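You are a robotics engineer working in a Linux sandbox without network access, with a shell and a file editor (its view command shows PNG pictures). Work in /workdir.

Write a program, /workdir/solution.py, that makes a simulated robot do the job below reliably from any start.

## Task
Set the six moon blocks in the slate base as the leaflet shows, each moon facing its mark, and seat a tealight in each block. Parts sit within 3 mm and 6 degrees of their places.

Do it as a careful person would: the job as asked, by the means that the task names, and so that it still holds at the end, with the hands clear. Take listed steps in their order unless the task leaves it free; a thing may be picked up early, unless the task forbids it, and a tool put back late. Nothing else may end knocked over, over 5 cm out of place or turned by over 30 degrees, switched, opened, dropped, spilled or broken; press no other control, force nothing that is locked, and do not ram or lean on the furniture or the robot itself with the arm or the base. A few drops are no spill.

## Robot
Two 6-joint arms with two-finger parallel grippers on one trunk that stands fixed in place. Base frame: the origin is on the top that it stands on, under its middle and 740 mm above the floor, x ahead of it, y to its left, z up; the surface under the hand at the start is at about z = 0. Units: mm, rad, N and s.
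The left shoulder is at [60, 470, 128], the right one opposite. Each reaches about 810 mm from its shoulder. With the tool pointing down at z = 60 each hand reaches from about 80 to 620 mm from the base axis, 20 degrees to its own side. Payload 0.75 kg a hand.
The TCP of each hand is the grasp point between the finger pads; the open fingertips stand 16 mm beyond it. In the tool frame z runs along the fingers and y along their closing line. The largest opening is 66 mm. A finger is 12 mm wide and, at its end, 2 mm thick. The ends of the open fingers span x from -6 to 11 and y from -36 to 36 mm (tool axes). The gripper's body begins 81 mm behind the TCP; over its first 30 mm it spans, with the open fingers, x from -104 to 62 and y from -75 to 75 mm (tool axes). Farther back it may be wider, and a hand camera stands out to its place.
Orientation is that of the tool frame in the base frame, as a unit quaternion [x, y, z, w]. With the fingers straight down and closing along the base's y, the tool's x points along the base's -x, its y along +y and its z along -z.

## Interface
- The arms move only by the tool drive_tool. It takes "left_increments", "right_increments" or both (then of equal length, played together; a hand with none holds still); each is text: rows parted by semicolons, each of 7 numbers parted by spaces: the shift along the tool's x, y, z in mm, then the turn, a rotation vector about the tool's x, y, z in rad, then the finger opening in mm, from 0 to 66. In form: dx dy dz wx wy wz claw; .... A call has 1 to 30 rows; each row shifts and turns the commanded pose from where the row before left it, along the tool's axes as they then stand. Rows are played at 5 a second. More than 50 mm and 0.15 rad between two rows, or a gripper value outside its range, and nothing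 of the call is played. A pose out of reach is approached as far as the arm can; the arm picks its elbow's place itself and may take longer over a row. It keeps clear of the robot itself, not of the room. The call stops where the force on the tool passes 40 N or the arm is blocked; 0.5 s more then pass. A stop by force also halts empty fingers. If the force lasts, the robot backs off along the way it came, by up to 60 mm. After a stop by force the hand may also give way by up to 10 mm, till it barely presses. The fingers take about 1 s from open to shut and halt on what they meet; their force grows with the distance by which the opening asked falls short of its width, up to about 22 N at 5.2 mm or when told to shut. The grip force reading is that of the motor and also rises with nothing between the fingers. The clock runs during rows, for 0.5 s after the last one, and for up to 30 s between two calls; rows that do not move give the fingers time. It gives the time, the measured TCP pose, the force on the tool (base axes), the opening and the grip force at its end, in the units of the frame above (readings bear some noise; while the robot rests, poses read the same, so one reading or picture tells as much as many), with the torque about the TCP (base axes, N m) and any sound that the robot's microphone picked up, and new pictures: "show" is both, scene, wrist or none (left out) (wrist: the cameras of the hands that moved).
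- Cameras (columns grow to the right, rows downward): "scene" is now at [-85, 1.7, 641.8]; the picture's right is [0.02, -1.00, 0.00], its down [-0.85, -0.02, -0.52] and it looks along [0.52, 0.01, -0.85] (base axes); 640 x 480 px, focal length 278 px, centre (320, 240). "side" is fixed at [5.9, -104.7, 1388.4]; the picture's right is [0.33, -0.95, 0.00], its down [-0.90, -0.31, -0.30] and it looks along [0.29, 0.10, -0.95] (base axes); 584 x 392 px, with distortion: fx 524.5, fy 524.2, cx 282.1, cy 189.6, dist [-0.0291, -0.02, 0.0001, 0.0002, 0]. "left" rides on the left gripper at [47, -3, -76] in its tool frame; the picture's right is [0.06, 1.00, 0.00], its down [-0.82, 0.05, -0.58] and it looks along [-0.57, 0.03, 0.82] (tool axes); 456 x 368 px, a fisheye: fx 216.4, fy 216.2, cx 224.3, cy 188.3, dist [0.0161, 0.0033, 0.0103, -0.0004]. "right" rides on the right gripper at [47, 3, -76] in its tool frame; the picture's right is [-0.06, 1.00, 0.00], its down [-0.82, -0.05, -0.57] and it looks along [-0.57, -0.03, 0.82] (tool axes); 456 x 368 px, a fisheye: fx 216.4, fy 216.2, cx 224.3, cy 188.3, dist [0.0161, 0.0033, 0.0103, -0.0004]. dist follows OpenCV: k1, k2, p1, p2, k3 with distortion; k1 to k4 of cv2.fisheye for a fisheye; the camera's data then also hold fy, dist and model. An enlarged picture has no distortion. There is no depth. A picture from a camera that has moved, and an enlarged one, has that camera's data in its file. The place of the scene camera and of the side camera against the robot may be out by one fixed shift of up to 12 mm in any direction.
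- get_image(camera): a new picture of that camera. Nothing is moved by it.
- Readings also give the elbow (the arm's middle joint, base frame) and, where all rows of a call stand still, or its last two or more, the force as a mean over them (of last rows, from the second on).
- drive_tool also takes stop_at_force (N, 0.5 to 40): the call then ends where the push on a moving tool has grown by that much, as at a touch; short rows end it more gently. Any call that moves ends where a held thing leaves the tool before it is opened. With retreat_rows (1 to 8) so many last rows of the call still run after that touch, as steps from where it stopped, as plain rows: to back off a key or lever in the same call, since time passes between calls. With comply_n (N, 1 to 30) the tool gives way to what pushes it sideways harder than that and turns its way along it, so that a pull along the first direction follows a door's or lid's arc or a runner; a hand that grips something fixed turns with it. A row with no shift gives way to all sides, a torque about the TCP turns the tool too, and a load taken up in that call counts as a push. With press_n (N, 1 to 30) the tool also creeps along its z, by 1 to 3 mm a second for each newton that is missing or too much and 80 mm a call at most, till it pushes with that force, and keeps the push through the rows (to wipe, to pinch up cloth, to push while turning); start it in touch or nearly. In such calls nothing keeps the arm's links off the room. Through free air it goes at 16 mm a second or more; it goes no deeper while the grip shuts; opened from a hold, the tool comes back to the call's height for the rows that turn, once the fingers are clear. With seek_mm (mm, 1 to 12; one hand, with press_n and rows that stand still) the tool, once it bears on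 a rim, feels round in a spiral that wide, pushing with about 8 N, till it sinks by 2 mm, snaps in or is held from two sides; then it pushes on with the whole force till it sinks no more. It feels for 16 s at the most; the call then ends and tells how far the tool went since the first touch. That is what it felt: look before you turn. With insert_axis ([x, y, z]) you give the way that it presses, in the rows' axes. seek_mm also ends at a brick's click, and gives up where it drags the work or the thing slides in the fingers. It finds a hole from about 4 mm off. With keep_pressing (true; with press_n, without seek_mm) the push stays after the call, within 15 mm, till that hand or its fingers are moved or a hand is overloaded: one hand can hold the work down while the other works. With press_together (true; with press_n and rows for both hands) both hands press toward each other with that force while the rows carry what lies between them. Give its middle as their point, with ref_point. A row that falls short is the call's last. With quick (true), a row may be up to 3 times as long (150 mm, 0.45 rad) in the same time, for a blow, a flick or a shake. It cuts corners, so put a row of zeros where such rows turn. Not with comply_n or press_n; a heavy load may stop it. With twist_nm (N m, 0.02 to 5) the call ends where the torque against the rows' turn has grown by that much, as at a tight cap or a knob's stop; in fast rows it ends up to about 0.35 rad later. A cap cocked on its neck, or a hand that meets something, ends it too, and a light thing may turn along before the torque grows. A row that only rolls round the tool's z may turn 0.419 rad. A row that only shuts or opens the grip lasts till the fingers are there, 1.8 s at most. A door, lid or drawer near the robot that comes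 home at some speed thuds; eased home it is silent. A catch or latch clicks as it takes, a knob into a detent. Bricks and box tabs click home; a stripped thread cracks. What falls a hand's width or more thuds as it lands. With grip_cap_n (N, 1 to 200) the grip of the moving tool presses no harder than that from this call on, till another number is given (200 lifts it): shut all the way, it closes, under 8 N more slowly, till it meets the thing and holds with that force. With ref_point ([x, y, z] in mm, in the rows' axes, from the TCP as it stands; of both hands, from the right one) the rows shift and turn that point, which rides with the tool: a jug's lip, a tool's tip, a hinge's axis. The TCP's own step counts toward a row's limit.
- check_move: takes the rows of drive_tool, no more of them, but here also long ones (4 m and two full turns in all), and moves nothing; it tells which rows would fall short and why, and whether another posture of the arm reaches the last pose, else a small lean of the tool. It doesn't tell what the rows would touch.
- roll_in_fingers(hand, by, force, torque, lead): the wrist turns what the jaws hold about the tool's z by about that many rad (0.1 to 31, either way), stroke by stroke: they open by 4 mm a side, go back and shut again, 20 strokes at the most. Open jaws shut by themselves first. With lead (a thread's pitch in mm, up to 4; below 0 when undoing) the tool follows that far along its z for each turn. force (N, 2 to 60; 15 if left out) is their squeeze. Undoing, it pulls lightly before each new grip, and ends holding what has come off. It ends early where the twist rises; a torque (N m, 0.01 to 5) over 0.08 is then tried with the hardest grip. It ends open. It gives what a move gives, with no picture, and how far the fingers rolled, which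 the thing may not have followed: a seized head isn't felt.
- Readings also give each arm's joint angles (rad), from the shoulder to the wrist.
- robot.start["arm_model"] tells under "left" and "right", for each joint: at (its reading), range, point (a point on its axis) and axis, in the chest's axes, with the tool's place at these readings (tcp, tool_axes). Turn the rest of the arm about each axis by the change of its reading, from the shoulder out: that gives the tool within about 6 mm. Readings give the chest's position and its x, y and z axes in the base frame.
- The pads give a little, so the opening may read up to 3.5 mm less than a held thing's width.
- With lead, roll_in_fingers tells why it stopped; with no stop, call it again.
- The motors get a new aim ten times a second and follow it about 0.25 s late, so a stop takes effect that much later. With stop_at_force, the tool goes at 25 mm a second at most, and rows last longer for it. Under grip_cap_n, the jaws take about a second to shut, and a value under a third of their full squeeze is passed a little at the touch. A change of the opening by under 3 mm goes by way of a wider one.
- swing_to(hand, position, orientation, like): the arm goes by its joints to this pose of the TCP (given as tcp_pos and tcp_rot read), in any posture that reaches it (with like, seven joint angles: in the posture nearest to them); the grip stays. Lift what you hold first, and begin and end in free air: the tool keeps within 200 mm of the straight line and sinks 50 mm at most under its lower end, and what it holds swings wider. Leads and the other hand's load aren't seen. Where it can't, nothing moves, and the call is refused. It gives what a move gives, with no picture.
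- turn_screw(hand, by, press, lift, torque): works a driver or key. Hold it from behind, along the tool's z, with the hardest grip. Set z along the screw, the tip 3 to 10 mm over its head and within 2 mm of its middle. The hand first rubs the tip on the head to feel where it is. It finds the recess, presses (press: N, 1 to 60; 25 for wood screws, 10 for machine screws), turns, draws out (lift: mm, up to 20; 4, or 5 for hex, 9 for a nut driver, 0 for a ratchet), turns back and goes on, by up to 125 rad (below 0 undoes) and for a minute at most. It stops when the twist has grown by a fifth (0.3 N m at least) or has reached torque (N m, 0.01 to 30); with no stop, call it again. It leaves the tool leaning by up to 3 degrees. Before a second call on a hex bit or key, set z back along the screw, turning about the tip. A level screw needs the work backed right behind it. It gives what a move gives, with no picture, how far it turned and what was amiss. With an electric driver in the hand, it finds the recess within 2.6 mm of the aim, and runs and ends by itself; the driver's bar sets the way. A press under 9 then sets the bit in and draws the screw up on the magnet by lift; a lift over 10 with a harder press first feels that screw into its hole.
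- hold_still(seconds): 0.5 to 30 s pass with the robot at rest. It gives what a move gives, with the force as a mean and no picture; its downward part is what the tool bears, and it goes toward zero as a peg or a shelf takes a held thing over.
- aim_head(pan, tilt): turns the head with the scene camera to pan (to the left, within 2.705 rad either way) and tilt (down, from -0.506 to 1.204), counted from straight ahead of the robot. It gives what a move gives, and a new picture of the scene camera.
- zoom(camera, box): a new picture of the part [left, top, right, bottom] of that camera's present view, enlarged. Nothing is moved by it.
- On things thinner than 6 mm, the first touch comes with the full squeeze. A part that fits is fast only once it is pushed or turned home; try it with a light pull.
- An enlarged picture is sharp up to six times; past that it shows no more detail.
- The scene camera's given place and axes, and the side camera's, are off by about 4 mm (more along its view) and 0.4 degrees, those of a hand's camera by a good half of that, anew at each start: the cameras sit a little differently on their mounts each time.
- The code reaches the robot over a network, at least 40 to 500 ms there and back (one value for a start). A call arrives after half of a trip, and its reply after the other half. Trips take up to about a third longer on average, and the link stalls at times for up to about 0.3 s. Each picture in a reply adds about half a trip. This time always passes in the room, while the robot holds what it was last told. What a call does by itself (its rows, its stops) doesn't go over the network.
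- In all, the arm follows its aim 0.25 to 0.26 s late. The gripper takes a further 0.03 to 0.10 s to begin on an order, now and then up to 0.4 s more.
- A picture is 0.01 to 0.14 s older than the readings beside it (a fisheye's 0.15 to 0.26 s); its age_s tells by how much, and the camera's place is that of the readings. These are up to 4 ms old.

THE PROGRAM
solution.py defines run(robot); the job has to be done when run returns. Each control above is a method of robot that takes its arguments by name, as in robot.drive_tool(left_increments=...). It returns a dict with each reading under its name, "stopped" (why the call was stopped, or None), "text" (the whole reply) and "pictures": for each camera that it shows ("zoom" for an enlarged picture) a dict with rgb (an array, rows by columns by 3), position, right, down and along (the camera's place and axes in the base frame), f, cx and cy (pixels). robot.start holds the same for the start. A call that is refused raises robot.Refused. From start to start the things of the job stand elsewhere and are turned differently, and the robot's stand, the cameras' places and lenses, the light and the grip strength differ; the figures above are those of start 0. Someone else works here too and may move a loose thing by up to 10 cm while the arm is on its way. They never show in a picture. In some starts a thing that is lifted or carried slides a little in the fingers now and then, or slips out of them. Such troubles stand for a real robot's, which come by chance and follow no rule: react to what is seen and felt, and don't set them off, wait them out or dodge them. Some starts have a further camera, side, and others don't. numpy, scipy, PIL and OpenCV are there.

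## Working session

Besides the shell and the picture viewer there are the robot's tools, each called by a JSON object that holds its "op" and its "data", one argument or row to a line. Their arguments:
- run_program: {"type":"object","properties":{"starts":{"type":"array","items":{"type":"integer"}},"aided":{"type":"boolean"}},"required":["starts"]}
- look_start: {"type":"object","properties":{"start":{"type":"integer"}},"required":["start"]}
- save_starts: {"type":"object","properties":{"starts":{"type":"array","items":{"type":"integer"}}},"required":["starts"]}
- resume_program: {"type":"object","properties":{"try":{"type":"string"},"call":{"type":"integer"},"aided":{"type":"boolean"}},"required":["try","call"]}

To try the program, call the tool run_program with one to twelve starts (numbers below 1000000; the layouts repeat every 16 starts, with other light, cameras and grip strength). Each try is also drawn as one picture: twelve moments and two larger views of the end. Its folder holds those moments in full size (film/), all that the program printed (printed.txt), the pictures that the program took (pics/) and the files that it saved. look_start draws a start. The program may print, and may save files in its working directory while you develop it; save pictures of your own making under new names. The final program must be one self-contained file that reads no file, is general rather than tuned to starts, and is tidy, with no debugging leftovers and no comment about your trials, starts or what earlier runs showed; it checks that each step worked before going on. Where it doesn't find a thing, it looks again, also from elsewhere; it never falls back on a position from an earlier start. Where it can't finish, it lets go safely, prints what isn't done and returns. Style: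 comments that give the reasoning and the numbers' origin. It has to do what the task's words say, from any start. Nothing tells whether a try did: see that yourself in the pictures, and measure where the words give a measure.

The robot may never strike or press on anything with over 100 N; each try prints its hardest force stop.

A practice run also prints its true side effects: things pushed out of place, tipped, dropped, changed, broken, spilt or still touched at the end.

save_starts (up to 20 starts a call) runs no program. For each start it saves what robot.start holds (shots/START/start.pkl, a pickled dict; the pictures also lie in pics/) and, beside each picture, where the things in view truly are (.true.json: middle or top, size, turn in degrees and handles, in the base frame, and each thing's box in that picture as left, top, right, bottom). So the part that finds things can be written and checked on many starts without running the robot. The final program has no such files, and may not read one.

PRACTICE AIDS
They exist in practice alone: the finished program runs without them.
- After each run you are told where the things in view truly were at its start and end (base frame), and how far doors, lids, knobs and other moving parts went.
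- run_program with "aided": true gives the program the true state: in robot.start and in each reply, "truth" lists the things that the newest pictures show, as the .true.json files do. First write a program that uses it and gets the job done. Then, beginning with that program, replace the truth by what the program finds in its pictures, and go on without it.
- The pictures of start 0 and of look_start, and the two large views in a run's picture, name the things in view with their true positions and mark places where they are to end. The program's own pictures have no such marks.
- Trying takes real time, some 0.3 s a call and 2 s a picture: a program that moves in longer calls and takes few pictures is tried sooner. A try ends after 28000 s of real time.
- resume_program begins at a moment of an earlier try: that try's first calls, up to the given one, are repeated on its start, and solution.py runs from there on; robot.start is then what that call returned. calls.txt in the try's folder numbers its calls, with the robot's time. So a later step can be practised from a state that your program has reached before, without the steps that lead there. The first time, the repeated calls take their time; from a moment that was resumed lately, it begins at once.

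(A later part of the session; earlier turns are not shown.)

```bash
cd /workdir && sed -n 330,760p solution.py
```

```text
    def __init__(self, picture, mat=None):
        axes = np.c_[picture["right"], picture["down"], picture["along"]]
        self.given = pose(Rotation.from_matrix(axes).as_matrix(), picture["position"])
        self.f, self.centre = picture["f"], np.array([picture["cx"], picture["cy"]]) - 0.5
        self.size = np.array(picture["rgb"].shape[1::-1])
        rgb = cv2.GaussianBlur(picture["rgb"].astype(np.float32), (0, 0), 0.8)
        if mat is None:
            table = apply(inv(self.given), grid(range(100, 450, 15), range(-400, 400, 15), [0]))
            seen = sample(rgb, self.pixels(table[self.shows(table)]))
            mat = np.median(seen[seen[:, 1] > 0.7 * np.percentile(seen[:, 1], 80)], axis=0)
        self.mat, self.rgb = mat, rgb / mat
        grey = self.rgb.mean(2)
        self.channels = np.dstack([grey, -grey, self.rgb[..., 0] - self.rgb[..., 1]])
        # Against the mat, wood is 1.8 times as red as green, wax 1.7 and paper 1.5 times as
        # bright, slate half as bright. The ramps lie between these and the mat's own 1.
        green = self.rgb[..., 1]
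        wood = np.clip((self.rgb[..., 0] / (green + 0.05) - 1.2) / 0.2, 0, 1)
        self.colours = np.dstack([np.clip((grey - 1.2) / 0.2, 0, 1) * (1 - wood),
                                  np.clip((0.8 - green) / 0.15, 0, 1) * (1 - wood), wood]).astype(np.float16)

    def pixels(self, points):
        return points[..., :2] / np.maximum(points[..., 2:], 1.0) * self.f + self.centre

    def shows(self, points):
        at = self.pixels(points)
        return (points[..., 2] > 10) & (at > 3).all(-1) & (at < self.size - 4).all(-1)

    def onto_plane(self, camera, pixels, z):
        """Where the rays through these pixels meet the level z."""
        rays = np.c_[(pixels - self.centre) / self.f, np.ones(len(pixels))] @ camera[:3, :3].T
        return camera[:3, 3] + rays * ((z - camera[2, 3]) / np.minimum(rays[:, 2], -1e-3))[:, None]

    def across(self, points, directions):
        """The samples' pixels, and unit vectors that point to their right-hand side."""
        at = self.pixels(points)
        along = unit(self.pixels(points + 0.1 * directions) - at)
        return at, np.stack([-along[..., 1], along[..., 0]], -1)

    def match(self, poses, edges, blur):
        """How well an outline lies on the picture's edges in each of many poses, -1 to 1."""
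        at, right = self.across(apply(poses, edges[:, :3]), edges[:, 3:6] @ poses[:, :3, :3].transpose(0, 2, 1))
        u, v = np.moveaxis(np.clip(np.rint(at), 0, self.size - 1).astype(int), -1, 0)
        down, along = (slope[v, u, edges[:, 6].astype(int)] for slope in slopes(self, blur))
        return np.tanh(-(along * right[..., 0] + down * right[..., 1]) * blur / 0.06).mean(1)

    def fill(self, poses, skin, colour):
        """The share of a skin's points that show the colour, in each of many poses."""
        at = np.clip(np.rint(self.pixels(apply(poses, skin))), 0, self.size - 1).astype(int)
        return self.colours[at[..., 1], at[..., 0], colour].mean(-1, dtype=float)

    def edges_near(self, T, edges, reach, innermost=False):
        """For each sample the likeliest or the innermost clear edge within reach: pixel, normal, weight."""
        at, right = self.across(apply(T, edges[:, :3]), edges[:, 3:6] @ T[:3, :3].T)
        steps, rows = np.arange(-reach - 1, reach + 1.01, 0.5), np.arange(len(edges))
        profile = sum(sample(self.channels, (at + side * right[:, ::-1] * [1, -1])[:, None]
                             + steps[:, None] * right[:, None]) for side in (-1.2, 0, 1.2)) / 3
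        profile = profile[rows, :, edges[:, 6].astype(int)]
        drop = profile[:, :-2] - profile[:, 2:]
        before, here, after, steps = drop[:, :-2], drop[:, 1:-1], drop[:, 2:], steps[2:-2]
        peaks = np.where((here >= before) & (here > after), here, 0)
        if innermost:
            best = np.argmax(np.clip(peaks, 0, 0.035) * (1 - steps / reach / 4), 1)
        else:
            best = np.argmax(np.sqrt(np.maximum(peaks, 0)) * np.exp(-0.5 * (steps / reach) ** 2), 1)
        a, b, c = before[rows, best], here[rows, best], after[rows, best]
        offset = steps[best] + np.clip(0.25 * (a - c) / np.minimum(a - 2 * b + c, -1e-9), -0.5, 0.5)
        # Grain makes slopes of about 0.01 a pixel, a real edge 0.05 or more.
        return at + right * offset[:, None], right, np.clip((peaks[rows, best] - 0.012) / 0.03, 0, 1)


@functools.lru_cache(maxsize=6)
def slopes(view, blur):
    """The blurred channels' slopes downward and to the right; at the picture's border they are 0."""
    channels = cv2.GaussianBlur(view.channels, (0, 0), blur)
    both = [cv2.Sobel(channels, -1, dx, 1 - dx, ksize=1, scale=0.5) for dx in (0, 1)]
    for slope in both:
        slope[[0, -1]] = slope[:, [0, -1]] = 0
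    return both


def in_batches(function, guesses, *rest):
    """Scores a few hundred guesses at a time, which keeps the arrays small."""
    return np.concatenate([function(batch, *rest) for batch in np.array_split(guesses, 1 + len(guesses) // 200)])


def sample(image, pixels):
    at = pixels.reshape(len(pixels), -1, 2).astype(np.float32)
    values = cv2.remap(image, at[..., 0], at[..., 1], cv2.INTER_LINEAR, borderMode=cv2.BORDER_REPLICATE)
    return values.reshape(pixels.shape[:-1] + image.shape[2:])


def in_sight(view, scene, k, points):
    """Which of these points of the scene's k-th member the picture shows."""
    points = apply(scene[k][1], points)
    seen = view.shows(points)
    for j, (shape, T) in enumerate(scene):
        if j != k and seen.any():
            back = inv(T)
            seen[seen] = ~shape.hides(back[:3, 3], apply(back, points[seen]), 0.7)
    return seen


def outline_in(view, scene, k, up):
    """The visible edge samples of the k-th member, no denser than one in 4 pixels."""
    shape, T = scene[k]
    eye = inv(T)[:3, 3]
    edges = shape.outline(eye, up @ T[:3, :3], max(shape.step, 4 * norm(eye) / view.f))
    return edges[in_sight(view, scene, k, edges[:, :3])] if len(edges) else edges


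class Fit:
    """Adjusts unknowns until the outlines lie on the pictures' edges.

    scenes(x) gives, for each picture, (view, camera pose, [(shape, pose)], members to fit).
    The unknowns are expected about 0 within `spread`; the search begins at `start` and
    narrows through `reaches` (pixels). Afterwards `seen` and `found` count, for each picture
    and member, the samples in view and those that have an edge within 1.2 pixels, or
    within the shape's vagueness.
    """

    def __init__(self, scenes, spread, reaches, start=None):
        self.scenes, spread = scenes, np.asarray(spread, float)
        self.x = np.zeros(len(spread)) if start is None else np.array(start, float)
        self.seen, self.found = {}, {}
        for reach in reaches:
            self.marks = self.find_edges(reach)
            if not self.marks:
                return
            strength, slack = (np.concatenate([mark[k] for mark in self.marks.values()]) for k in (3, 4))
            miss = self.misses(self.x)
            slope = np.array([self.misses(self.x + 1e-4 * d) - miss for d in np.diag(spread)]).T / 1e-4
            step = np.zeros(len(spread))
            for _ in range(4):
                # Samples far off their edge have found some other edge, and count little.
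                weight = strength / (1 + ((miss + slope @ step) / np.maximum(slack, max(0.7, reach / 3))) ** 2) ** 2
                normal = slope.T @ (slope * weight[:, None]) + np.eye(len(spread))
                step = -np.linalg.solve(normal, slope.T @ (weight * miss) + self.x / spread)
            self.x = self.x + step * spread
        good = iter((np.abs(self.misses(self.x)) < np.maximum(slack, 1.2)) & (strength > 0))
        for key, (edges, *_) in self.marks.items():
            self.seen[key], self.found[key] = len(edges), sum(itertools.islice(good, len(edges)))

    def find_edges(self, reach):
        marks = {}
        for n, (view, camera, members, wanted) in enumerate(self.scenes(self.x)):
            back = inv(camera)
            scene = [(shape, back @ T) for shape, T in members]
            for k in wanted:
                (shape, T), edges = scene[k], outline_in(view, scene, k, camera[2, :3])
                slack = shape.vagueness * view.f / norm(T[:3, 3])
                if len(edges):
                    found = view.edges_near(T, edges, max(reach, round(slack + 0.5)), innermost=slack > 0)
                    marks[n, k] = (edges, *found, np.full(len(edges), slack))
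        return marks

    def misses(self, x):
        scenes, out = self.scenes(x), []
        backs = [inv(camera) for _, camera, _, _ in scenes]
        for (n, k), (edges, at, right, *_) in self.marks.items():
            view, _, members, _ = scenes[n]
            out.append(((view.pixels(apply(backs[n] @ members[k][1], edges[:, :3])) - at) * right).sum(1))
        return np.concatenate(out)

    def support(self, *members, unseen=None):
        """The share of these members' visible outlines that was found, or `unseen` if too little shows."""
        keys = [key for key in self.seen if key[1] in members]
        seen = sum(self.seen[key] for key in keys)
        return sum(self.found[key] for key in keys) / seen if seen >= 10 else unseen

    @property
    def merit(self):
        """The samples found less those missed: an outline that explains more edges is the better one."""
        return 2 * sum(self.found.values()) - sum(self.seen.values())


def narrow(score, guesses, blurs, rng):
    """Random search: keeps the best guesses and draws new ones about them, ever sharper."""
    spread = guesses.std(0) * 1.5 * len(guesses) ** (-1 / guesses.shape[1])
    for blur in blurs:
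        marks = score(guesses, blur)
        best = guesses[np.argsort(-marks)[:25]]
        guesses = np.vstack([best, np.repeat(best, 20, 0) + spread * rng.standard_normal((500, len(spread)))])
        spread = spread * 0.6
    return best[0], marks.max()


def search(view, camera, shape, rest, spots, yaws, rng):
    """The best pose for a shape that rests so, from guesses of its middle and its turn."""
    back, middle = inv(camera), apply(rest, shape.middle)
    rest = shift(-middle[0], -middle[1]) @ rest
    guesses = np.c_[spots[:, :2], yaws]
    eye = inv(back @ flat(*np.median(guesses, 0)) @ rest)[:3, 3]
    edges, skin = shape.outline(eye, rest[2, :3], 2 * shape.step), shape.skin(eye)
    if not len(edges):
        return flat(*guesses[0]) @ rest, -1.0

    def score(guesses, blur):
        poses = back @ flat(*guesses.T) @ rest
        marks = in_batches(view.fill, poses, skin, shape.colour)
        likely = np.argsort(-marks)[:1000]
        marks[likely] += 1 + 2 * in_batches(view.match, poses[likely], edges, blur)
        return marks

    blur = max(1.0, round(0.6 * shape.step * view.f / norm(eye)))
    best, mark = narrow(score, guesses, (2 * blur, 1.5 * blur, blur, blur, max(1.0, blur / 2)), rng)
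    return flat(*best) @ rest, mark


def moon_evidence(view, scene, k, up):
    """For each side of a block, from -y on round z: up to 1 if it shows the moon, to -1 if not."""
    (shape, T), evidence = scene[k], np.zeros(4)
    edges = outline_in(view, scene, k, up)
    if len(edges) < 15:
        return evidence
    # A side that seems plain counts only if the block truly is where the map has it, to a millimetre.
    slack = max(1.5, view.f / norm(T[:3, 3]))
    at, _, strength = view.edges_near(T, edges, int(slack) + 2)
    if np.mean((norm(at - view.pixels(apply(T, edges[:, :3]))) < slack) & (strength > 0)) < 0.65:
        return evidence
    # Every moon is lit along its disc's right rim. That strip is compared with the wood just outside.
    lit = PHASES[shape.phase][2]
    rise, part = grid(np.linspace(-0.55, 0.55, 9), [0.35, 0.5, 0.65]).T
    patch = np.c_[(MOON_RADIUS - part * min(lit, 9)) * np.sqrt(1 - rise ** 2), rise * MOON_RADIUS]
    plain = np.c_[MOON_RADIUS * np.sqrt(1 - rise ** 2) + 4.5, patch[:, 1]]
    spots = np.vstack([plain] + [patch + [aside, 0] for aside in (-1.5, 0, 1.5)])
    spots = np.insert(spots + [0, shape.height / 2 + MOON_RISE], 1, -BLOCK_SIDE / 2, 1)
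    for side in range(4):
        face = turn(2, side * np.pi / 2)
        eye = inv(T @ face)[:3, 3] - spots[0]
        sharpness = min(lit, 16) * view.f * -eye[1] / norm(eye) ** 2      # the lit part's width in pixels
        points = apply(face, spots)
        seen = in_sight(view, scene, k, points).reshape(4, -1).all(0)
        if -eye[1] < 0.2 * norm(eye) or sharpness < 2.5 or seen.mean() < 0.5:
            continue
        red, green, blue = np.moveaxis(sample(view.rgb, view.pixels(apply(T, points))).reshape(4, -1, 3)[:, seen], 2, 0)
        # A shadow darkens the wood as much as a moon does, but lowers its share of green by under 6 %,
        # a moon by over 20 %. What is much greener than wood is some other thing that hides the side.
        wood, *moon = green / (red + blue + 0.02)
        change = 1 - np.median(moon / wood, 1).min()
        if np.median(red[0] / (green[0] + 0.05)) > 1.3 and change > -0.12:
            # Blur can wipe out a narrow moon, so then its lack tells little.
            sign = np.clip((change - 0.09) / 0.05, -1, 1)
            evidence[side] = sign * np.clip(sharpness / 4 if sign > 0 else sharpness / 3 - 1, 0, 1)
    return evidence


def wrong_way_up(view, scene, k):
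    """Whether a tealight shows metal where its wax should be, or wax where its bottom should be."""
    T = scene[k][1]
    eye = inv(T)[:3, 3]
    spots = grid(*[np.linspace(-8, 8, 33)] * 2, [TEALIGHT_HEIGHT * (eye[2] > 0)])
    if view.f < 1.4 * norm(eye) or abs(eye[2]) < 0.5 * norm(eye) or not in_sight(view, scene, k, spots).all():
        return False
    face = sample(view.rgb, view.pixels(apply(T, spots))).reshape(33, 33, 3)
    grey, (red, _, blue) = face.mean(2), np.median(face, (0, 1))
    # From 1.4 pixels a millimetre on, the wick is a dot at least 7 % darker than the wax round it. The
    # bottom is even to 1 %, unless it mirrors the gripper; then it is grey, while wax in the shade is cream.
    dot = (1 - grey / cv2.blur(grey, (11, 11)))[5:-5, 5:-5].max()
    metal = dot < 0.03 or (np.median(grey) < 1.25 and blue > 0.9 * red)
    return metal == (eye[2] > 0)


# ---------------------------------------------------------------- the map of the table
# How a thing is searched for: its lean, a range of turns and the number of guesses. A part's turns
# count from the line of sight, so that the same faces show throughout a range.
BASE_STANCES = [(0.0, (-np.pi, 0), 20000)]
UPRIGHT = [(0.0, (0, np.pi / 2), 3000)]
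ASKEW = [(lean, (k * np.pi / 4, (k + 1) * np.pi / 4), 800)
         for lean in np.radians([12, 25, 40, 55, 72, 90]) for k in range(8)]


class Thing:
    def __init__(self, shape, T):
        self.shape, self.T = shape, T
        self.moon = np.zeros(4)             # for a block: the evidence for each side

    @property
    def middle(self):
        return apply(self.T, self.shape.middle)

    @property
    def top(self):
        return apply(self.T, self.shape.corners)[:, 2].max()

    @property
    def askew(self):
        return lean_of(self.T) > np.radians(1)

    @property
    def toppled(self):
        return lean_of(self.T) > np.radians(35)

    def moon_side(self):
        """The side with the moon: seen to have it, or the only one not seen to be plain."""
        order = np.argsort(-self.moon)
        first, second = self.moon[order[:2]]
        return int(order[0]) if (first > 0.45 and second < 0.1) or (first > -0.1 and second < -0.45) else None


def seat(base, pocket):
    return base.T @ shift(*POCKETS[pocket], BASE.height - POCKET_DEPTH)


def recess(block):
    return block.T @ shift(z=block.shape.height - RECESS_DEPTH)


def sits_in(thing, other):
    """Whether a thing stands in one of the other's pockets, or in its recess."""
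    if other.shape is BASE:
        hollows, width = [seat(other, pocket) for pocket in range(6)], POCKET_SIDE
    else:
        hollows, width = [recess(other)] * (other.shape in BLOCKS), 2 * RECESS_RADIUS
    offsets = [np.abs(apply(inv(T), thing.T[:3, 3])) for T in hollows]
    return any(offset[:2].max() < (width - thing.shape.width) / 2 + 2 and offset[2] < 3 for offset in offsets)


def along_sight(camera, point, z):
    """Where the camera's line of sight through a point meets the level z."""
    eye = camera[:3, 3]
    return eye + (point - eye) * (z - eye[2]) / (point[2] - eye[2])


class Table:
    """What stands where. The map's frame is the scene camera's, levelled on the table."""

    def __init__(self, robot, shoulders):
        self.robot, self.shoulders = robot, shoulders
        self.rng = np.random.default_rng(0)
        self.correction, self.mat = np.eye(4), None
        self.things = []
        self.lost = set()                   # the kinds of part that have gone astray; only these may lie askew
        # The robot's own parts, as the scene camera shows them: the pole, its foot, the arms' feet.
        self.fixtures = [(Box(50, 50, 700), np.eye(4)), (Box(100, 100, 40), np.eye(4))] + [
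            (Box(*size), shift(*shoulder[:2])) for shoulder in shoulders for size in ((140, 140, 190), (210, 210, 25))]

    def first(self, shape):
        return next((thing for thing in self.things if thing.shape is shape), None)

    @property
    def blocks(self):
        return [thing for thing in self.things if thing.shape in BLOCKS]

    @property
    def tealights(self):
        return [thing for thing in self.things if thing.shape is TEALIGHT]

    def members(self, *without):
        return [(thing.shape, thing.T) for thing in self.things if thing not in without]

    def forget(self, thing):
        self.things.remove(thing)
        self.lost |= {thing.shape} - {BASE}

    def missing(self):
        return [shape for shape in [BASE] + BLOCKS if not self.first(shape)] + [TEALIGHT] * (6 - len(self.tealights))

    def within_reach(self, points):
        """Where a loose thing can lie: in an arm's reach, off the arms' feet and the pole."""
        away = np.min([norm(points[:, :2] - shoulder[:2]) for shoulder in self.shoulders], 0)
        return ((away > 125) & (away < 730) & (np.abs(points[:, 1]) < 590) & (points[:, 0] > -130)
                & (norm(points[:, :2]) > 55))

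    def clearance(self, poses, points, *without):
        """For each pose, the least distance of these points from the things, the robot and the table."""
        points = apply(poses, points).astype(np.float32)
        # The table is known to a millimetre and fingers must work near it, so it counts for less.
        room = 3 * points[..., 2].min(-1)
        low, high = points.min(-2), points.max(-2)
        for shape, T in self.members(*without) + self.fixtures:
            corners = apply(T, shape.corners)
            near = (low < corners.max(0) + 40).all(-1) & (high > corners.min(0) - 40).all(-1)
            room[near] = np.minimum(room[near], shape.distance(apply(inv(T), points[near].reshape(-1, 3))).reshape(
                -1, points.shape[-2]).min(-1))
        return np.minimum(room, 40)

    def free_spots(self, thing):
        """Poses in which a thing could be set down; first those that have room and suit both arms."""
        spots = grid(range(70, 520, 20), range(-400, 401, 20), [10])
        room = np.min([shape.distance(apply(inv(T), spots)) for shape, T in self.members(thing) + self.fixtures], 0)
        # Whichever way it is turned, a part stays at least 6 mm from the others.
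        spare = room - norm(thing.shape.corners[:, :2]).max()
        order = np.argsort(np.abs(spots[:, 1]) + 0.3 * np.abs(spots[:, 0] - 200) + 0.1 * norm(spots - thing.middle)
                           + 5 * np.maximum(50 - spare, 0))
        return shift(*spots[order[spare[order] > 6], :2].T)

    def intruders(self, thing, T):
        """The loose things that take up some of the room that a thing needs at the pose T."""
        return [other for other in self.blocks + self.tealights if other is not thing and thing.shape.distance(
            apply(inv(T) @ other.T, other.shape.hull_points())).min() < -3 and not (
                other.shape in BLOCKS and norm(recess(other)[:3, 3] - T[:3, 3]) < 3)]

    @contextlib.contextmanager
    def pretending(self, things):
        """For planning: the table as it would be with these things on it."""
        real, self.things = self.things, things
        try:
            yield
        finally:
            self.things = real

    # ---- scene camera

    def camera(self, view):
        return self.correction @ view.given

    def overview(self):
        self.whole = View(self.robot.get_image(camera="scene")["pictures"]["scene"], self.mat)
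        self.mat = self.whole.mat
        return self.whole

    def closeup(self, points):
        """An enlarged picture that holds these points; past six times it would not be sharper."""
        at = self.whole.pixels(apply(inv(self.camera(self.whole)), points))
        size = self.whole.size
        half = size / 2 * np.clip(((np.ptp(at, axis=0) + 16) / size).max(), 1 / 6, 1)
        middle = np.clip((at.min(0) + at.max(0)) / 2, half, size - half)
        box = [int(round(value)) for value in np.r_[middle - half, middle + half]]
        return View(self.robot.zoom(camera="scene", box=box)["pictures"]["zoom"], self.mat)

    def scene(self, camera, extra):
        return [(shape, inv(camera) @ T) for shape, T in self.members() + list(extra)]

    def read_moons(self, view, camera, extra=()):
        scene = self.scene(camera, extra)
        for k, thing in enumerate(self.things):
            if thing.shape in BLOCKS:
                evidence = moon_evidence(view, scene, k, camera[2, :3])
                thing.moon = np.where(np.abs(evidence) > 0.8 * np.abs(thing.moon), evidence, thing.moon)

    def turned_over(self, thing, view, camera, extra):
```

```bash
cd /workdir && sed -n 760,1200p solution.py
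```

```text
    def turned_over(self, thing, view, camera, extra):
        """A part that fell may have its top at the other end. Puts the map right, and tells whether it had to."""
        if thing.shape not in self.lost or (thing.shape in BLOCKS and not thing.askew):
            return False
        other = Thing(thing.shape, thing.shape.flipped(thing.T))
        if thing.shape is TEALIGHT:
            wrong = wrong_way_up(view, self.scene(camera, extra), self.things.index(thing))
        else:
            with self.pretending([one for one in self.things if one is not thing]):
                wrong = np.subtract(*(self.refit(one, view, camera, extra)[1].merit for one in (other, thing))) > 8
        if wrong:
            thing.T = other.T
        return wrong

    def refit(self, thing, view, camera, extra=(), loose=0.0):
        """Fits a thing's place on the level where it stands, or freely if it is askew; gives the pose and the fit.

        `loose` lets height and lean give by so many mm, for a camera that is not yet levelled.
        """
        others, pivot, rough = self.members(thing) + list(extra), thing.middle, thing.T
        spread = np.array([5, 5, loose, loose / 700, loose / 700, 0.1]) + 1e-6
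        reach = int(np.clip(4 * view.f / norm(pivot - camera[:3, 3]), 3, 9))
        reaches = [reach, reach, 3, 2]
        if thing.askew:
            spread, reaches = [10, 10, thing.shape.height / 8, 0.2, 0.2, 0.2], [reach, reach, 6, 4] + reaches
        fit = Fit(lambda x: [(view, camera, [(thing.shape, about(pivot, x) @ rough)] + others, [0])], spread, reaches)
        return about(pivot, fit.x) @ rough, fit

    def unexplained(self, view, camera, colour, level, extra):
        """Patches of a colour that no known thing accounts for, as pixels, the largest first."""
        mask = (view.colours[..., colour] > 0.5).astype(np.uint8)
        for shape, T in self.members() + list(extra):
            corners = apply(inv(camera) @ T, shape.corners)
            # Any part may lie on the base, and a tealight on a block.
            may_carry = (shape is BASE and colour != DARK) or (shape in BLOCKS and colour == BRIGHT)
            if (corners[:, 2] > 5).all() and not may_carry:
                hull = cv2.convexHull(np.rint(view.pixels(corners)).astype(np.int32))
                cv2.fillConvexPoly(mask, hull, 0)
                cv2.polylines(mask, [hull], True, 0, 3)
        outside = ~self.within_reach(view.onto_plane(camera, np.c_[columns, rows], level))
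        mask[rows[outside], columns[outside]] = 0
        count, labels = cv2.connectedComponents(cv2.morphologyEx(mask, cv2.MORPH_OPEN, np.ones((3, 3), np.uint8)))
        return sorted((np.argwhere(labels == k)[:, ::-1] for k in range(1, count)), key=len, reverse=True)

    def levels(self, shape, camera, spot):
        """The heights at which a shape may rest on the line of sight through this spot."""
        levels = [0.0]
        for thing in self.things:
            if thing.shape is BASE or (thing.shape in BLOCKS and shape is TEALIGHT):
                above = along_sight(camera, spot, thing.top + shape.height / 2) - [0, 0, shape.height / 2]
                if thing.shape.distance(apply(inv(thing.T), above)) < 20:
                    levels += [thing.top - POCKET_DEPTH, thing.top]
        return levels

    def has_room(self, thing):
        """Whether a thing could be where it seems. An askew one may dip into a hollow."""
        points = apply(thing.T, thing.shape.hull_points())
        return all(sits_in(thing, other) or other.shape.distance(apply(inv(other.T), points)).min() > (
            -11 if thing.askew else -4) for other in self.things)

    def likely(self, view, camera, patch, shapes, stances, count):
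        """So many of the best rough matches of these shapes to a patch of table points, as things."""
        tries, pixels = [], view.pixels(apply(inv(camera), patch))
        for shape, (lean, turns, draws) in itertools.product(shapes, stances):
            for level in self.levels(shape, camera, patch.mean(0)):
                rest = shift(z=level) @ shape.resting(turn(0, lean))
                spots = view.onto_plane(camera, self.rng.choice(pixels, draws), apply(rest, shape.middle)[2])
                spots += self.rng.normal(0, 8, spots.shape)
                sight = 0 if shape is BASE else np.arctan2(*(spots[:, :2] - camera[:2, 3]).T[::-1])
                T, mark = search(view, camera, shape, rest, spots, sight + self.rng.uniform(*turns, draws), self.rng)
                tries.append((mark, Thing(shape, T)))
        return [thing for _, thing in sorted(tries, key=lambda entry: -entry[0])[:count]]

    def try_out(self, thing, view, camera, extra, loose):
        """Fits a rough match closely; gives its merit, and its support, which is 0 if it can't be right."""
        fitted, fit = self.refit(thing, view, camera, extra, loose)
        if thing.askew:
            thing.T = fitted
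        else:
            spot = along_sight(camera, apply(fitted, thing.shape.middle), thing.middle[2])
            thing.T = flat(*spot[:2], yaw_of(fitted), thing.T[2, 3])
        skin = thing.shape.skin((inv(thing.T) @ camera)[:3, 3])
        possible = self.has_room(thing) and view.fill(inv(camera) @ thing.T, skin, thing.shape.colour) > 0.5
        # Standing upright is likelier than leaning, and so is sitting just where a hollow is.
        odds = 4 * any(sits_in(thing, other) for other in self.things)
        odds -= thing.askew * (6 + 6 * np.sin(lean_of(thing.T)))
        return fit.merit + odds, possible * fit.support(0, unseen=0)

    def identify(self, view, camera, patch, shapes, extra, loose):
        """Looks for one of these shapes at a patch of table points; gives a Thing or None."""
        matches = []

        def consider(things):
            for thing in things:
                matches.append((*self.try_out(thing, view, camera, extra, loose), thing))
                # Only the pockets tell the base's front from its back, only the recess a block's top from its bottom.
                # A fit the wrong way round may come nearer than the rough match did, so a block is tried twice more.
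                shape = thing.shape
                for _ in range(2 if shape in BLOCKS and shape in self.lost else shape is BASE):
                    thing = Thing(shape, thing.T @ turn(2, np.pi) if shape is BASE else shape.flipped(thing.T))
                    matches.append((*self.try_out(thing, view, camera, extra, loose), thing))

        consider(self.likely(view, camera, patch, shapes, BASE_STANCES if BASE in shapes else UPRIGHT, 5))
        if all(support < 0.9 for _, support, _ in matches):
            consider(self.likely(view, camera, patch, [shape for shape in shapes if shape in self.lost], ASKEW, 8))
        good = [(merit, thing) for merit, support, thing in matches if support > 0.7]
        return max(good, key=lambda match: match[0])[1] if good else None

    def discover(self, view, camera, enlarge, extra=(), loose=0.0):
        """Adds the missing things that a picture shows. Gives the pictures they were found in."""
        pictures = []
        for group, area in (([BASE], 8000), (BLOCKS, 500), ([TEALIGHT], 250)):
            level, refused = min(group[0].height / 2, 30), []
            while shapes := [shape for shape in group if shape in self.missing()]:
                patches = [view.onto_plane(camera, pixels, level)
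                           for pixels in self.unexplained(view, camera, group[0].colour, level, extra)]
                patches = [patch for patch in patches
                           if len(patch) * (norm(patch.mean(0) - camera[:3, 3]) / view.f) ** 2 > area
                           and all(norm(patch.mean(0) - old) > 15 for old in refused)]
                if not patches or len(refused) > 5:
                    break
                close = self.closeup(patches[0]) if enlarge else view
                eye = self.camera(close) if enlarge else camera
                thing = self.identify(close, eye, patches[0], shapes, extra, loose)
                if thing:
                    self.things.append(thing)
                    self.turned_over(thing, close, eye, extra)
                    pictures.append((close, thing))
                else:
                    refused.append(patches[0].mean(0))
        return pictures

    def find_leaflet(self, view):
        """The leaflet stands beyond the work and faces the robot. The arms must keep off it."""
        self.things = [thing for thing in self.things if thing.shape is not LEAFLET]
        # The wall behind it is as white as its paper, so each band of distances is searched by itself.
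        bands = [self.rng.uniform([x, -450, -2.1], [x + 100, 450, -1.05], (9000, 3)) for x in range(300, 900, 100)]
        tries = [search(view, self.camera(view), LEAFLET, np.eye(4), band, band[:, 2], self.rng) for band in bands]
        leaflet = Thing(LEAFLET, max(tries, key=lambda entry: entry[1])[0])
        leaflet.T, fit = self.refit(leaflet, view, self.camera(view))
        if fit.support(0, unseen=0) > 0.5:
            self.things.append(leaflet)

    def level(self, pictures):
        """Corrects the scene camera's height and lean so that the things have their true sizes."""
        things, before = list(self.things), self.correction
        eye = shift(*self.camera(self.whole)[:3, 3])

        def correction(x):
            return eye @ twist([0, 0, x[0], x[1], x[2], 0]) @ inv(eye) @ before

        def scenes(x):
            members = [(thing.shape, slid(thing.T, v)) for thing, v in zip(things, x[3:].reshape(-1, 3))]
            return [(view, correction(x) @ view.given, members, [things.index(thing)])
                    for view, thing in pictures]

        fit = Fit(scenes, [10, 0.01, 0.01] + [20, 20, 0.1] * len(things), (9, 8, 6, 4, 3, 2, 2))
        self.correction = correction(fit.x)
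        for thing, v in zip(things, fit.x[3:].reshape(-1, 3)):
            thing.T = slid(thing.T, v)

    def tell_apart(self, pictures):
        """Shares out the blocks' names by height, which needs a levelled camera.

        Seen from straight above, a step of 6 mm makes a block only 1 % larger. Heights come
        out right to about 1 mm then, all of them some 1.5 mm low.
        """
        found = [(view, thing) for view, thing in pictures if thing.shape in BLOCKS]
        costs, poses = np.zeros((len(found), len(BLOCKS))), {}
        for (k, (view, thing)), shape in itertools.product(enumerate(found), BLOCKS):
            camera, level = self.camera(view), thing.T[2, 3]
            top = along_sight(camera, apply(thing.T, [0, 0, thing.shape.height]), level + shape.height)
            poses[k, shape.phase] = flat(*top[:2], yaw_of(thing.T), level)
            with self.pretending([other for other in self.things if other is not thing]):
                T, fit = self.refit(Thing(shape, poses[k, shape.phase]), view, camera, loose=10.0)
            costs[k, shape.phase] = min(((T[2, 3] + 1.5 - level) / 10) ** 2, 1) - fit.support(0, unseen=0)
        for k, phase in zip(*linear_sum_assignment(costs)):
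            found[k][1].shape, found[k][1].T = BLOCKS[phase], poses[k, phase]

    def first_survey(self):
        # At this tilt the picture reaches from behind the pole to the leaflet's top.
        self.robot.aim_head(pan=0.0, tilt=1.0)
        view, pictures = self.overview(), []
        self.find_leaflet(view)
        for _ in range(2):
            pictures += self.discover(view, self.camera(view), True, loose=10.0)
            self.level(pictures)
            self.tell_apart(pictures)
        self.find_leaflet(view)
        for close, _ in pictures:
            self.read_moons(close, self.camera(close))

    def survey(self, *doubtful):
        """Checks every thing against new pictures, and finds those that are elsewhere now."""
        view, pictures, base = self.overview(), [], self.first(BASE)
        camera = self.camera(view)
        if not self.first(LEAFLET):
            self.find_leaflet(view)
        if base:
            pictures.append(self.closeup(np.vstack([apply(shift(z=z) @ base.T, BASE.corners) for z in (0, 80)])))
        for thing in [thing for thing in self.things if thing.shape is not LEAFLET]:
            on_base = base and BASE.distance(apply(inv(base.T), thing.middle * [1, 1, 0])) < 1
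            picture = pictures[0] if on_base else view
            T, fit = self.refit(thing, picture, self.camera(picture))
            moved = norm(apply(T, thing.shape.corners) - apply(thing.T, thing.shape.corners)).max()
            if thing in doubtful or (fit.support(0) is not None and (fit.support(0) < 0.7 or moved > 3)):
                pictures.append(self.closeup(apply(thing.T, thing.shape.corners)))
                T, fit = self.refit(thing, pictures[-1], self.camera(pictures[-1]))
            elif not on_base:
                continue
            if fit.support(0, unseen=0) > 0.65:
                thing.T = T
            elif fit.support(0) is not None:
                self.forget(thing)
        for picture in pictures + [picture for picture, _ in self.discover(view, camera, True)]:
            self.read_moons(picture, self.camera(picture))


# ---------------------------------------------------------------- the arms
# Links and limits are those of robot.start["arm_model"]. Joints: waist, shoulder, elbow,
# forearm roll, wrist pitch, wrist roll. The left arm counts its waist and rolls the other way.
UPPER_ARM, FOREARM, WRIST_TO_TCP, ELBOW_BEND = 305.85, 300.0, 199.7, 0.196
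# The limits leave 0.13 rad for the joints' errors, and keep elbow and wrist from stretching out.
LOWEST = np.array([-2.92, -1.68, 0.70, -2.92, 0.30, -2.92])
HIGHEST = np.array([2.92, 1.09, 2.97, 2.92, 2.06, 2.92])
STRETCHED, FOLDED = 0.5, 2.14               # in passing, the elbow may open and the wrist fold this far
# How far an order has to lead each joint before it moves, as measured by small steps to and fro.
FRICTION = np.array([2.5, 10, 8, 3, 3.5, 3]) / 1000
FULL_OPENING = 66.0
DOWN = turn(1, np.pi)                       # the fingers straight down


def spaced(path, length=30.0, angle=0.13):
    """Poses along a fine path, a row apart; the first and last rows are shorter, to ease."""
    steps = untwist(inv(path[:-1]) @ path[1:])
    rows = np.r_[0, np.cumsum(np.maximum(norm(steps[:, :3]) / length, norm(steps[:, 3:]) / angle) + 1e-9)]
    count = int(np.ceil(rows[-1])) + 2
    pace = np.minimum(np.minimum(np.arange(count) + 1, count - np.arange(count)), 3)
    marks = np.cumsum(pace) / pace.sum() * rows[-1]
    k = np.clip(np.searchsorted(rows, marks) - 1, 0, len(steps) - 1)
    return path[k] @ twist(steps[k] * ((marks - rows[k]) / np.diff(rows)[k])[:, None])


class Arm:
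    """Moves one arm by true poses: those in the map, as against those that its motors read."""

    def __init__(self, robot, hand):
        self.robot, self.hand = robot, hand
        self.shoulder = np.add(robot.start["chest position"], robot.start["arm_model"][hand]["point"][1])
        self.mirror = np.array([-1, 1, 1, -1, 1, -1]) if hand == "left" else np.ones(6)
        self.read(robot.start)
        # The last posture ordered, the way each joint last moved, and the order's lead apart from friction.
        self.order, self.sense, self.sag = self.motors, np.zeros(6), np.zeros(6)
        self.opening = FULL_OPENING
        self.lessons, self.weights, self.trim = [], np.zeros(12), np.zeros(6)
        self.shunned = []                   # poses that were part of a step that failed

    # ---- kinematics

    def elbow_frame(self, q):
        return (shift(*self.shoulder) @ turn(2, q[..., 0]) @ turn(1, q[..., 1] + ELBOW_BEND)
                @ shift(z=UPPER_ARM) @ turn(1, q[..., 2] - ELBOW_BEND))

    def tool(self, q):
        return (self.elbow_frame(q) @ shift(z=FOREARM) @ turn(2, q[..., 3]) @ turn(1, q[..., 4])
                @ turn(2, q[..., 5]) @ shift(z=WRIST_TO_TCP))

    def joints(self, T):
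        """The posture with the elbow up. Out of reach it has the elbow straight."""
        wrist = T[..., :3, 3] - WRIST_TO_TCP * T[..., :3, 2] - self.shoulder
        bend = np.arccos(np.clip((norm(wrist) ** 2 - UPPER_ARM ** 2 - FOREARM ** 2) / (2 * UPPER_ARM * FOREARM), -1, 1))
        lean = (np.arctan2(norm(wrist[..., :2]), wrist[..., 2])
                - np.arctan2(FOREARM * np.sin(bend), UPPER_ARM + FOREARM * np.cos(bend)))
        q = np.stack([np.arctan2(wrist[..., 1], wrist[..., 0]), lean - ELBOW_BEND, bend + ELBOW_BEND], -1)
        R = inv(self.elbow_frame(q)) @ T
        return np.concatenate([q, np.stack([np.arctan2(R[..., 1, 2], R[..., 0, 2]), lean_of(R),
                                            np.arctan2(R[..., 2, 1], -R[..., 2, 0])], -1)], -1)

    def strain(self, T):
        """A cost for holding the tool so: it grows as the arm stretches, and is endless past a limit."""
        q = self.joints(T)
        cost = (np.maximum(1.2 - q[..., 2], 0) / 0.3) ** 2
        for other in self.shunned:
            cost = cost + 2.0 * (norm(q - self.joints(other)) < 0.3)
        return np.where(((q > LOWEST) & (q < HIGHEST)).all(-1), cost, np.inf)

    def excess(self, T):
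        """By how much the elbow or the wrist would go past what they may do in passing."""
        q = self.joints(T)
        return np.maximum(STRETCHED - q[..., 2], q[..., 4] - FOLDED)

    # ---- the error of the readings

    def causes(self, q):
        """What the joints' own offsets, a shift of the map and one of the fingers would each add.

        Their sizes are the usual ones: 3 degrees, 8 mm for the scene camera, 3 mm for the hand's.
        """
        T = self.tool(q)
        shifted = [shift(*step) @ T for step in 8 * np.eye(3)] + [T @ shift(*step) for step in 3 * np.eye(3)]
        return np.stack([q * 0 + offset for offset in 0.05 * np.eye(6)]
                        + [wrapped(self.joints(other) - self.joints(T)) for other in shifted], -1)

    def error(self, q):
        """True joints less read ones. What the last look left unexplained holds near its posture."""
        near = np.exp(-(norm(q - self.lessons[-1][0]) / 0.8) ** 2) if self.lessons else 0 * q[..., 0]
        return self.causes(q) @ self.weights + near[..., None] * self.trim

    def learn(self, T):
        """Takes in that the tool is truly at T now."""
        q = self.joints(T)
        self.lessons.append((q, q - self.motors))
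        postures, errors = map(np.array, zip(*self.lessons))
        # Play and bending leave about 0.008 rad a joint unexplained.
        causes = self.causes(postures).reshape(-1, 12) / 0.008
        self.weights = np.linalg.solve(causes.T @ causes + np.eye(12), causes.T @ errors.ravel() / 0.008)
        self.trim = errors[-1] - self.causes(q) @ self.weights

    @property
    def T(self):
        q = self.motors
        for _ in range(3):
            q = self.motors + self.error(q)
        return self.tool(q)

    # ---- driving

    def read(self, reply):
        # The joints give the finer orientation, the TCP's reading the finer position.
        T = self.tool(np.delete(reply[self.hand + "_joint angles"], 2) * self.mirror)
        self.motors = self.joints(pose(T[:3, :3], reply[self.hand + "_tcp_pos"]))
        self.width = reply[self.hand + "_width"]

    def play(self, orders):
        """Sends these postures as rows."""
        for part in np.array_split(orders, (len(orders) + 29) // 30):
            aims = self.tool(np.vstack([self.order, part]))
            rows = "; ".join(" ".join(f"{value:.5f}" for value in [*step, self.opening])
                             for step in untwist(inv(aims[:-1]) @ aims[1:]))
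            reply = self.robot.drive_tool(**{self.hand + "_increments": rows})
            self.read(reply)
            self.order = part[-1]
            if reply["stopped"] or "as far as the arm can" in reply["text"]:
                self.order = self.motors
                raise Trouble(f"the {self.hand} arm fell short: {reply['stopped'] or 'out of reach'}")

    def follow(self, path, length=30.0, touching=False):
        """Drives along true poses in rows of this length, leading each joint against its friction."""
        q = self.joints(spaced(np.concatenate([[self.T], path]), length))
        orders, turning_point = [], self.motors
        for posture in q - self.error(q):
            ahead = posture - turning_point
            moves = (ahead * self.sense > 0) | (np.abs(ahead) > 0.0015)
            self.sense = np.where(moves, np.sign(ahead), self.sense)
            turning_point = np.where(moves, posture, turning_point)
            orders.append(posture + self.sag + self.sense * FRICTION)
        # The soft joints take about a second to come to rest.
        self.play(np.array(orders + orders[-1:] * 2))
        if not touching:
            self.sag = self.order - self.motors - self.sense * FRICTION

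    def swung(self, T, angle):
        """T as a turn of the waist would carry it."""
        return shift(*self.shoulder) @ turn(2, angle) @ shift(*-self.shoulder) @ T

    def set_fingers(self, opening):
        self.opening = opening
        self.play(np.array([self.order] * 4))


# ---------------------------------------------------------------- the hands
FINGERTIP = 16.0                            # beyond the TCP
MARGIN = 20.0                               # covers the arm's errors and its cutting of corners
HOVER = 60.0                                # a grip is begun and ended this far above its place


def hand_points(opening):
    """Points on the fingers, the camera, the gripper's body and the wrist, in the tool's frame."""
    finger = np.vstack([grid(xs, ys, [z]) for z, xs, ys in (
        (16, (-5, 5), (1,)), (6, (-8, 7), (1, 7)), (-4, (-12, 9), (2, 12)), (-14, (-15, 11), (3, 17)),
        (-30, (-15, 18), (4, 32)), (-45, (-15, 20), (5, 45)), (-65, (-20, 20), (45,)))]) + [0, opening / 2, 0]
    return np.vstack([finger, finger * [1, -1, 1], grid([32, 62], [-20, 20], [-72]),
                      grid(np.linspace(-104, 62, 6), np.linspace(-75, 75, 5), [-81]),
                      grid([-104, -20, 62], [-75, 0, 75], [-130]), grid([-45, 45], [-45, 45], [-200, -245])])


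def opening_for(shape):
    return min(shape.width + 18, FULL_OPENING)


def slipped(tool, v):
    """A part's shift and turn about the fingertips, which pinch it; v[2] is down along the pads, as it slides."""
    pinch = shift(z=FINGERTIP) @ turn(1, np.arctan2(-tool[2, 0], -tool[2, 2]))
    return pinch @ twist(v) @ inv(pinch)


class Hand(Arm):
    """An arm with its camera, and the part that it holds."""
    # This part of the fisheye's view holds the fingers and the table under them.
    PICTURE_BOX, MIDDLE_BOX = [75, 20, 375, 290], [154, 118, 294, 258]

    def __init__(self, robot, hand, table):
        super().__init__(robot, hand)
        self.table, self.mat = table, None
        self.held, self.grip = None, np.eye(4)          # the held part, and its pose in the tool's frame
        self.mount = inv(self.tool(self.motors)) @ View(robot.start["pictures"][hand], 1.0).given
        # Parked straight ahead of its shoulder, the arm hides little from the scene camera.
        self.parking = shift(*self.shoulder[:2] + [210, 0], 300) @ DOWN

    # ---- getting about

    def arc(self, stops):
        """A path through these poses, by the joints so as to stay in reach, and just over what is in the way.

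        It also gives the room that this path has to spare; that is negative if the margin isn't kept.
        """
        postures, legs = self.joints(stops), []
        for a, b, p, q in zip(stops, stops[1:], postures, postures[1:]):
            count = int(norm(a[:3, 3] - b[:3, 3]) / 15 + np.abs(p - q).max() / 0.12) + 2
            legs.append(self.tool(np.linspace(p, q, count)))
            legs[-1][:, 2, 3] = np.linspace(a[2, 3], b[2, 3], count)
        path, lifts = np.concatenate(legs), np.arange(0.0, 200.0, 10.0)
        room = self.table.clearance(shift(z=lifts)[:, None] @ path, self.body(), self.held)
        enough = room >= np.minimum(MARGIN, room[-1] - 0.5)
        need = lifts[np.argmax(enough[::-1].cumprod(0)[::-1], 0)]
        way = np.r_[0, np.cumsum(norm(np.diff(path[:, :2, 3], axis=0)))]
        path = shift(z=(need - np.maximum(np.abs(way - way[:, None]) - 15, 0)).max(1)) @ path
        spare = room[-1].min() - min(MARGIN, room[-1, [0, -1]].min() - 1)
        strained = self.excess(path).max() > max(0, self.excess(stops).max() + 0.05)
        return np.concatenate([path, stops[-1:]]), -np.inf if strained else spare

    def route(self, goal):
        """To get round the pole or the leaflet, the arm draws in toward its shoulder or its parking place."""
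        ends = np.array([self.T, goal])
        out = ends[:, :2, 3] - self.shoulder[:2]
        detours = [shift(*(-unit(out) * np.clip(norm(out) - 260, 0, pull)[:, None]).T) @ ends
                   for pull in (0, 60, 120, 200)]
        detours.append([shift(*self.parking[:2, 3], ends[:, 2, 3].max()) @ DOWN])
        best, most = None, -MARGIN / 2
        for detour in detours:
```

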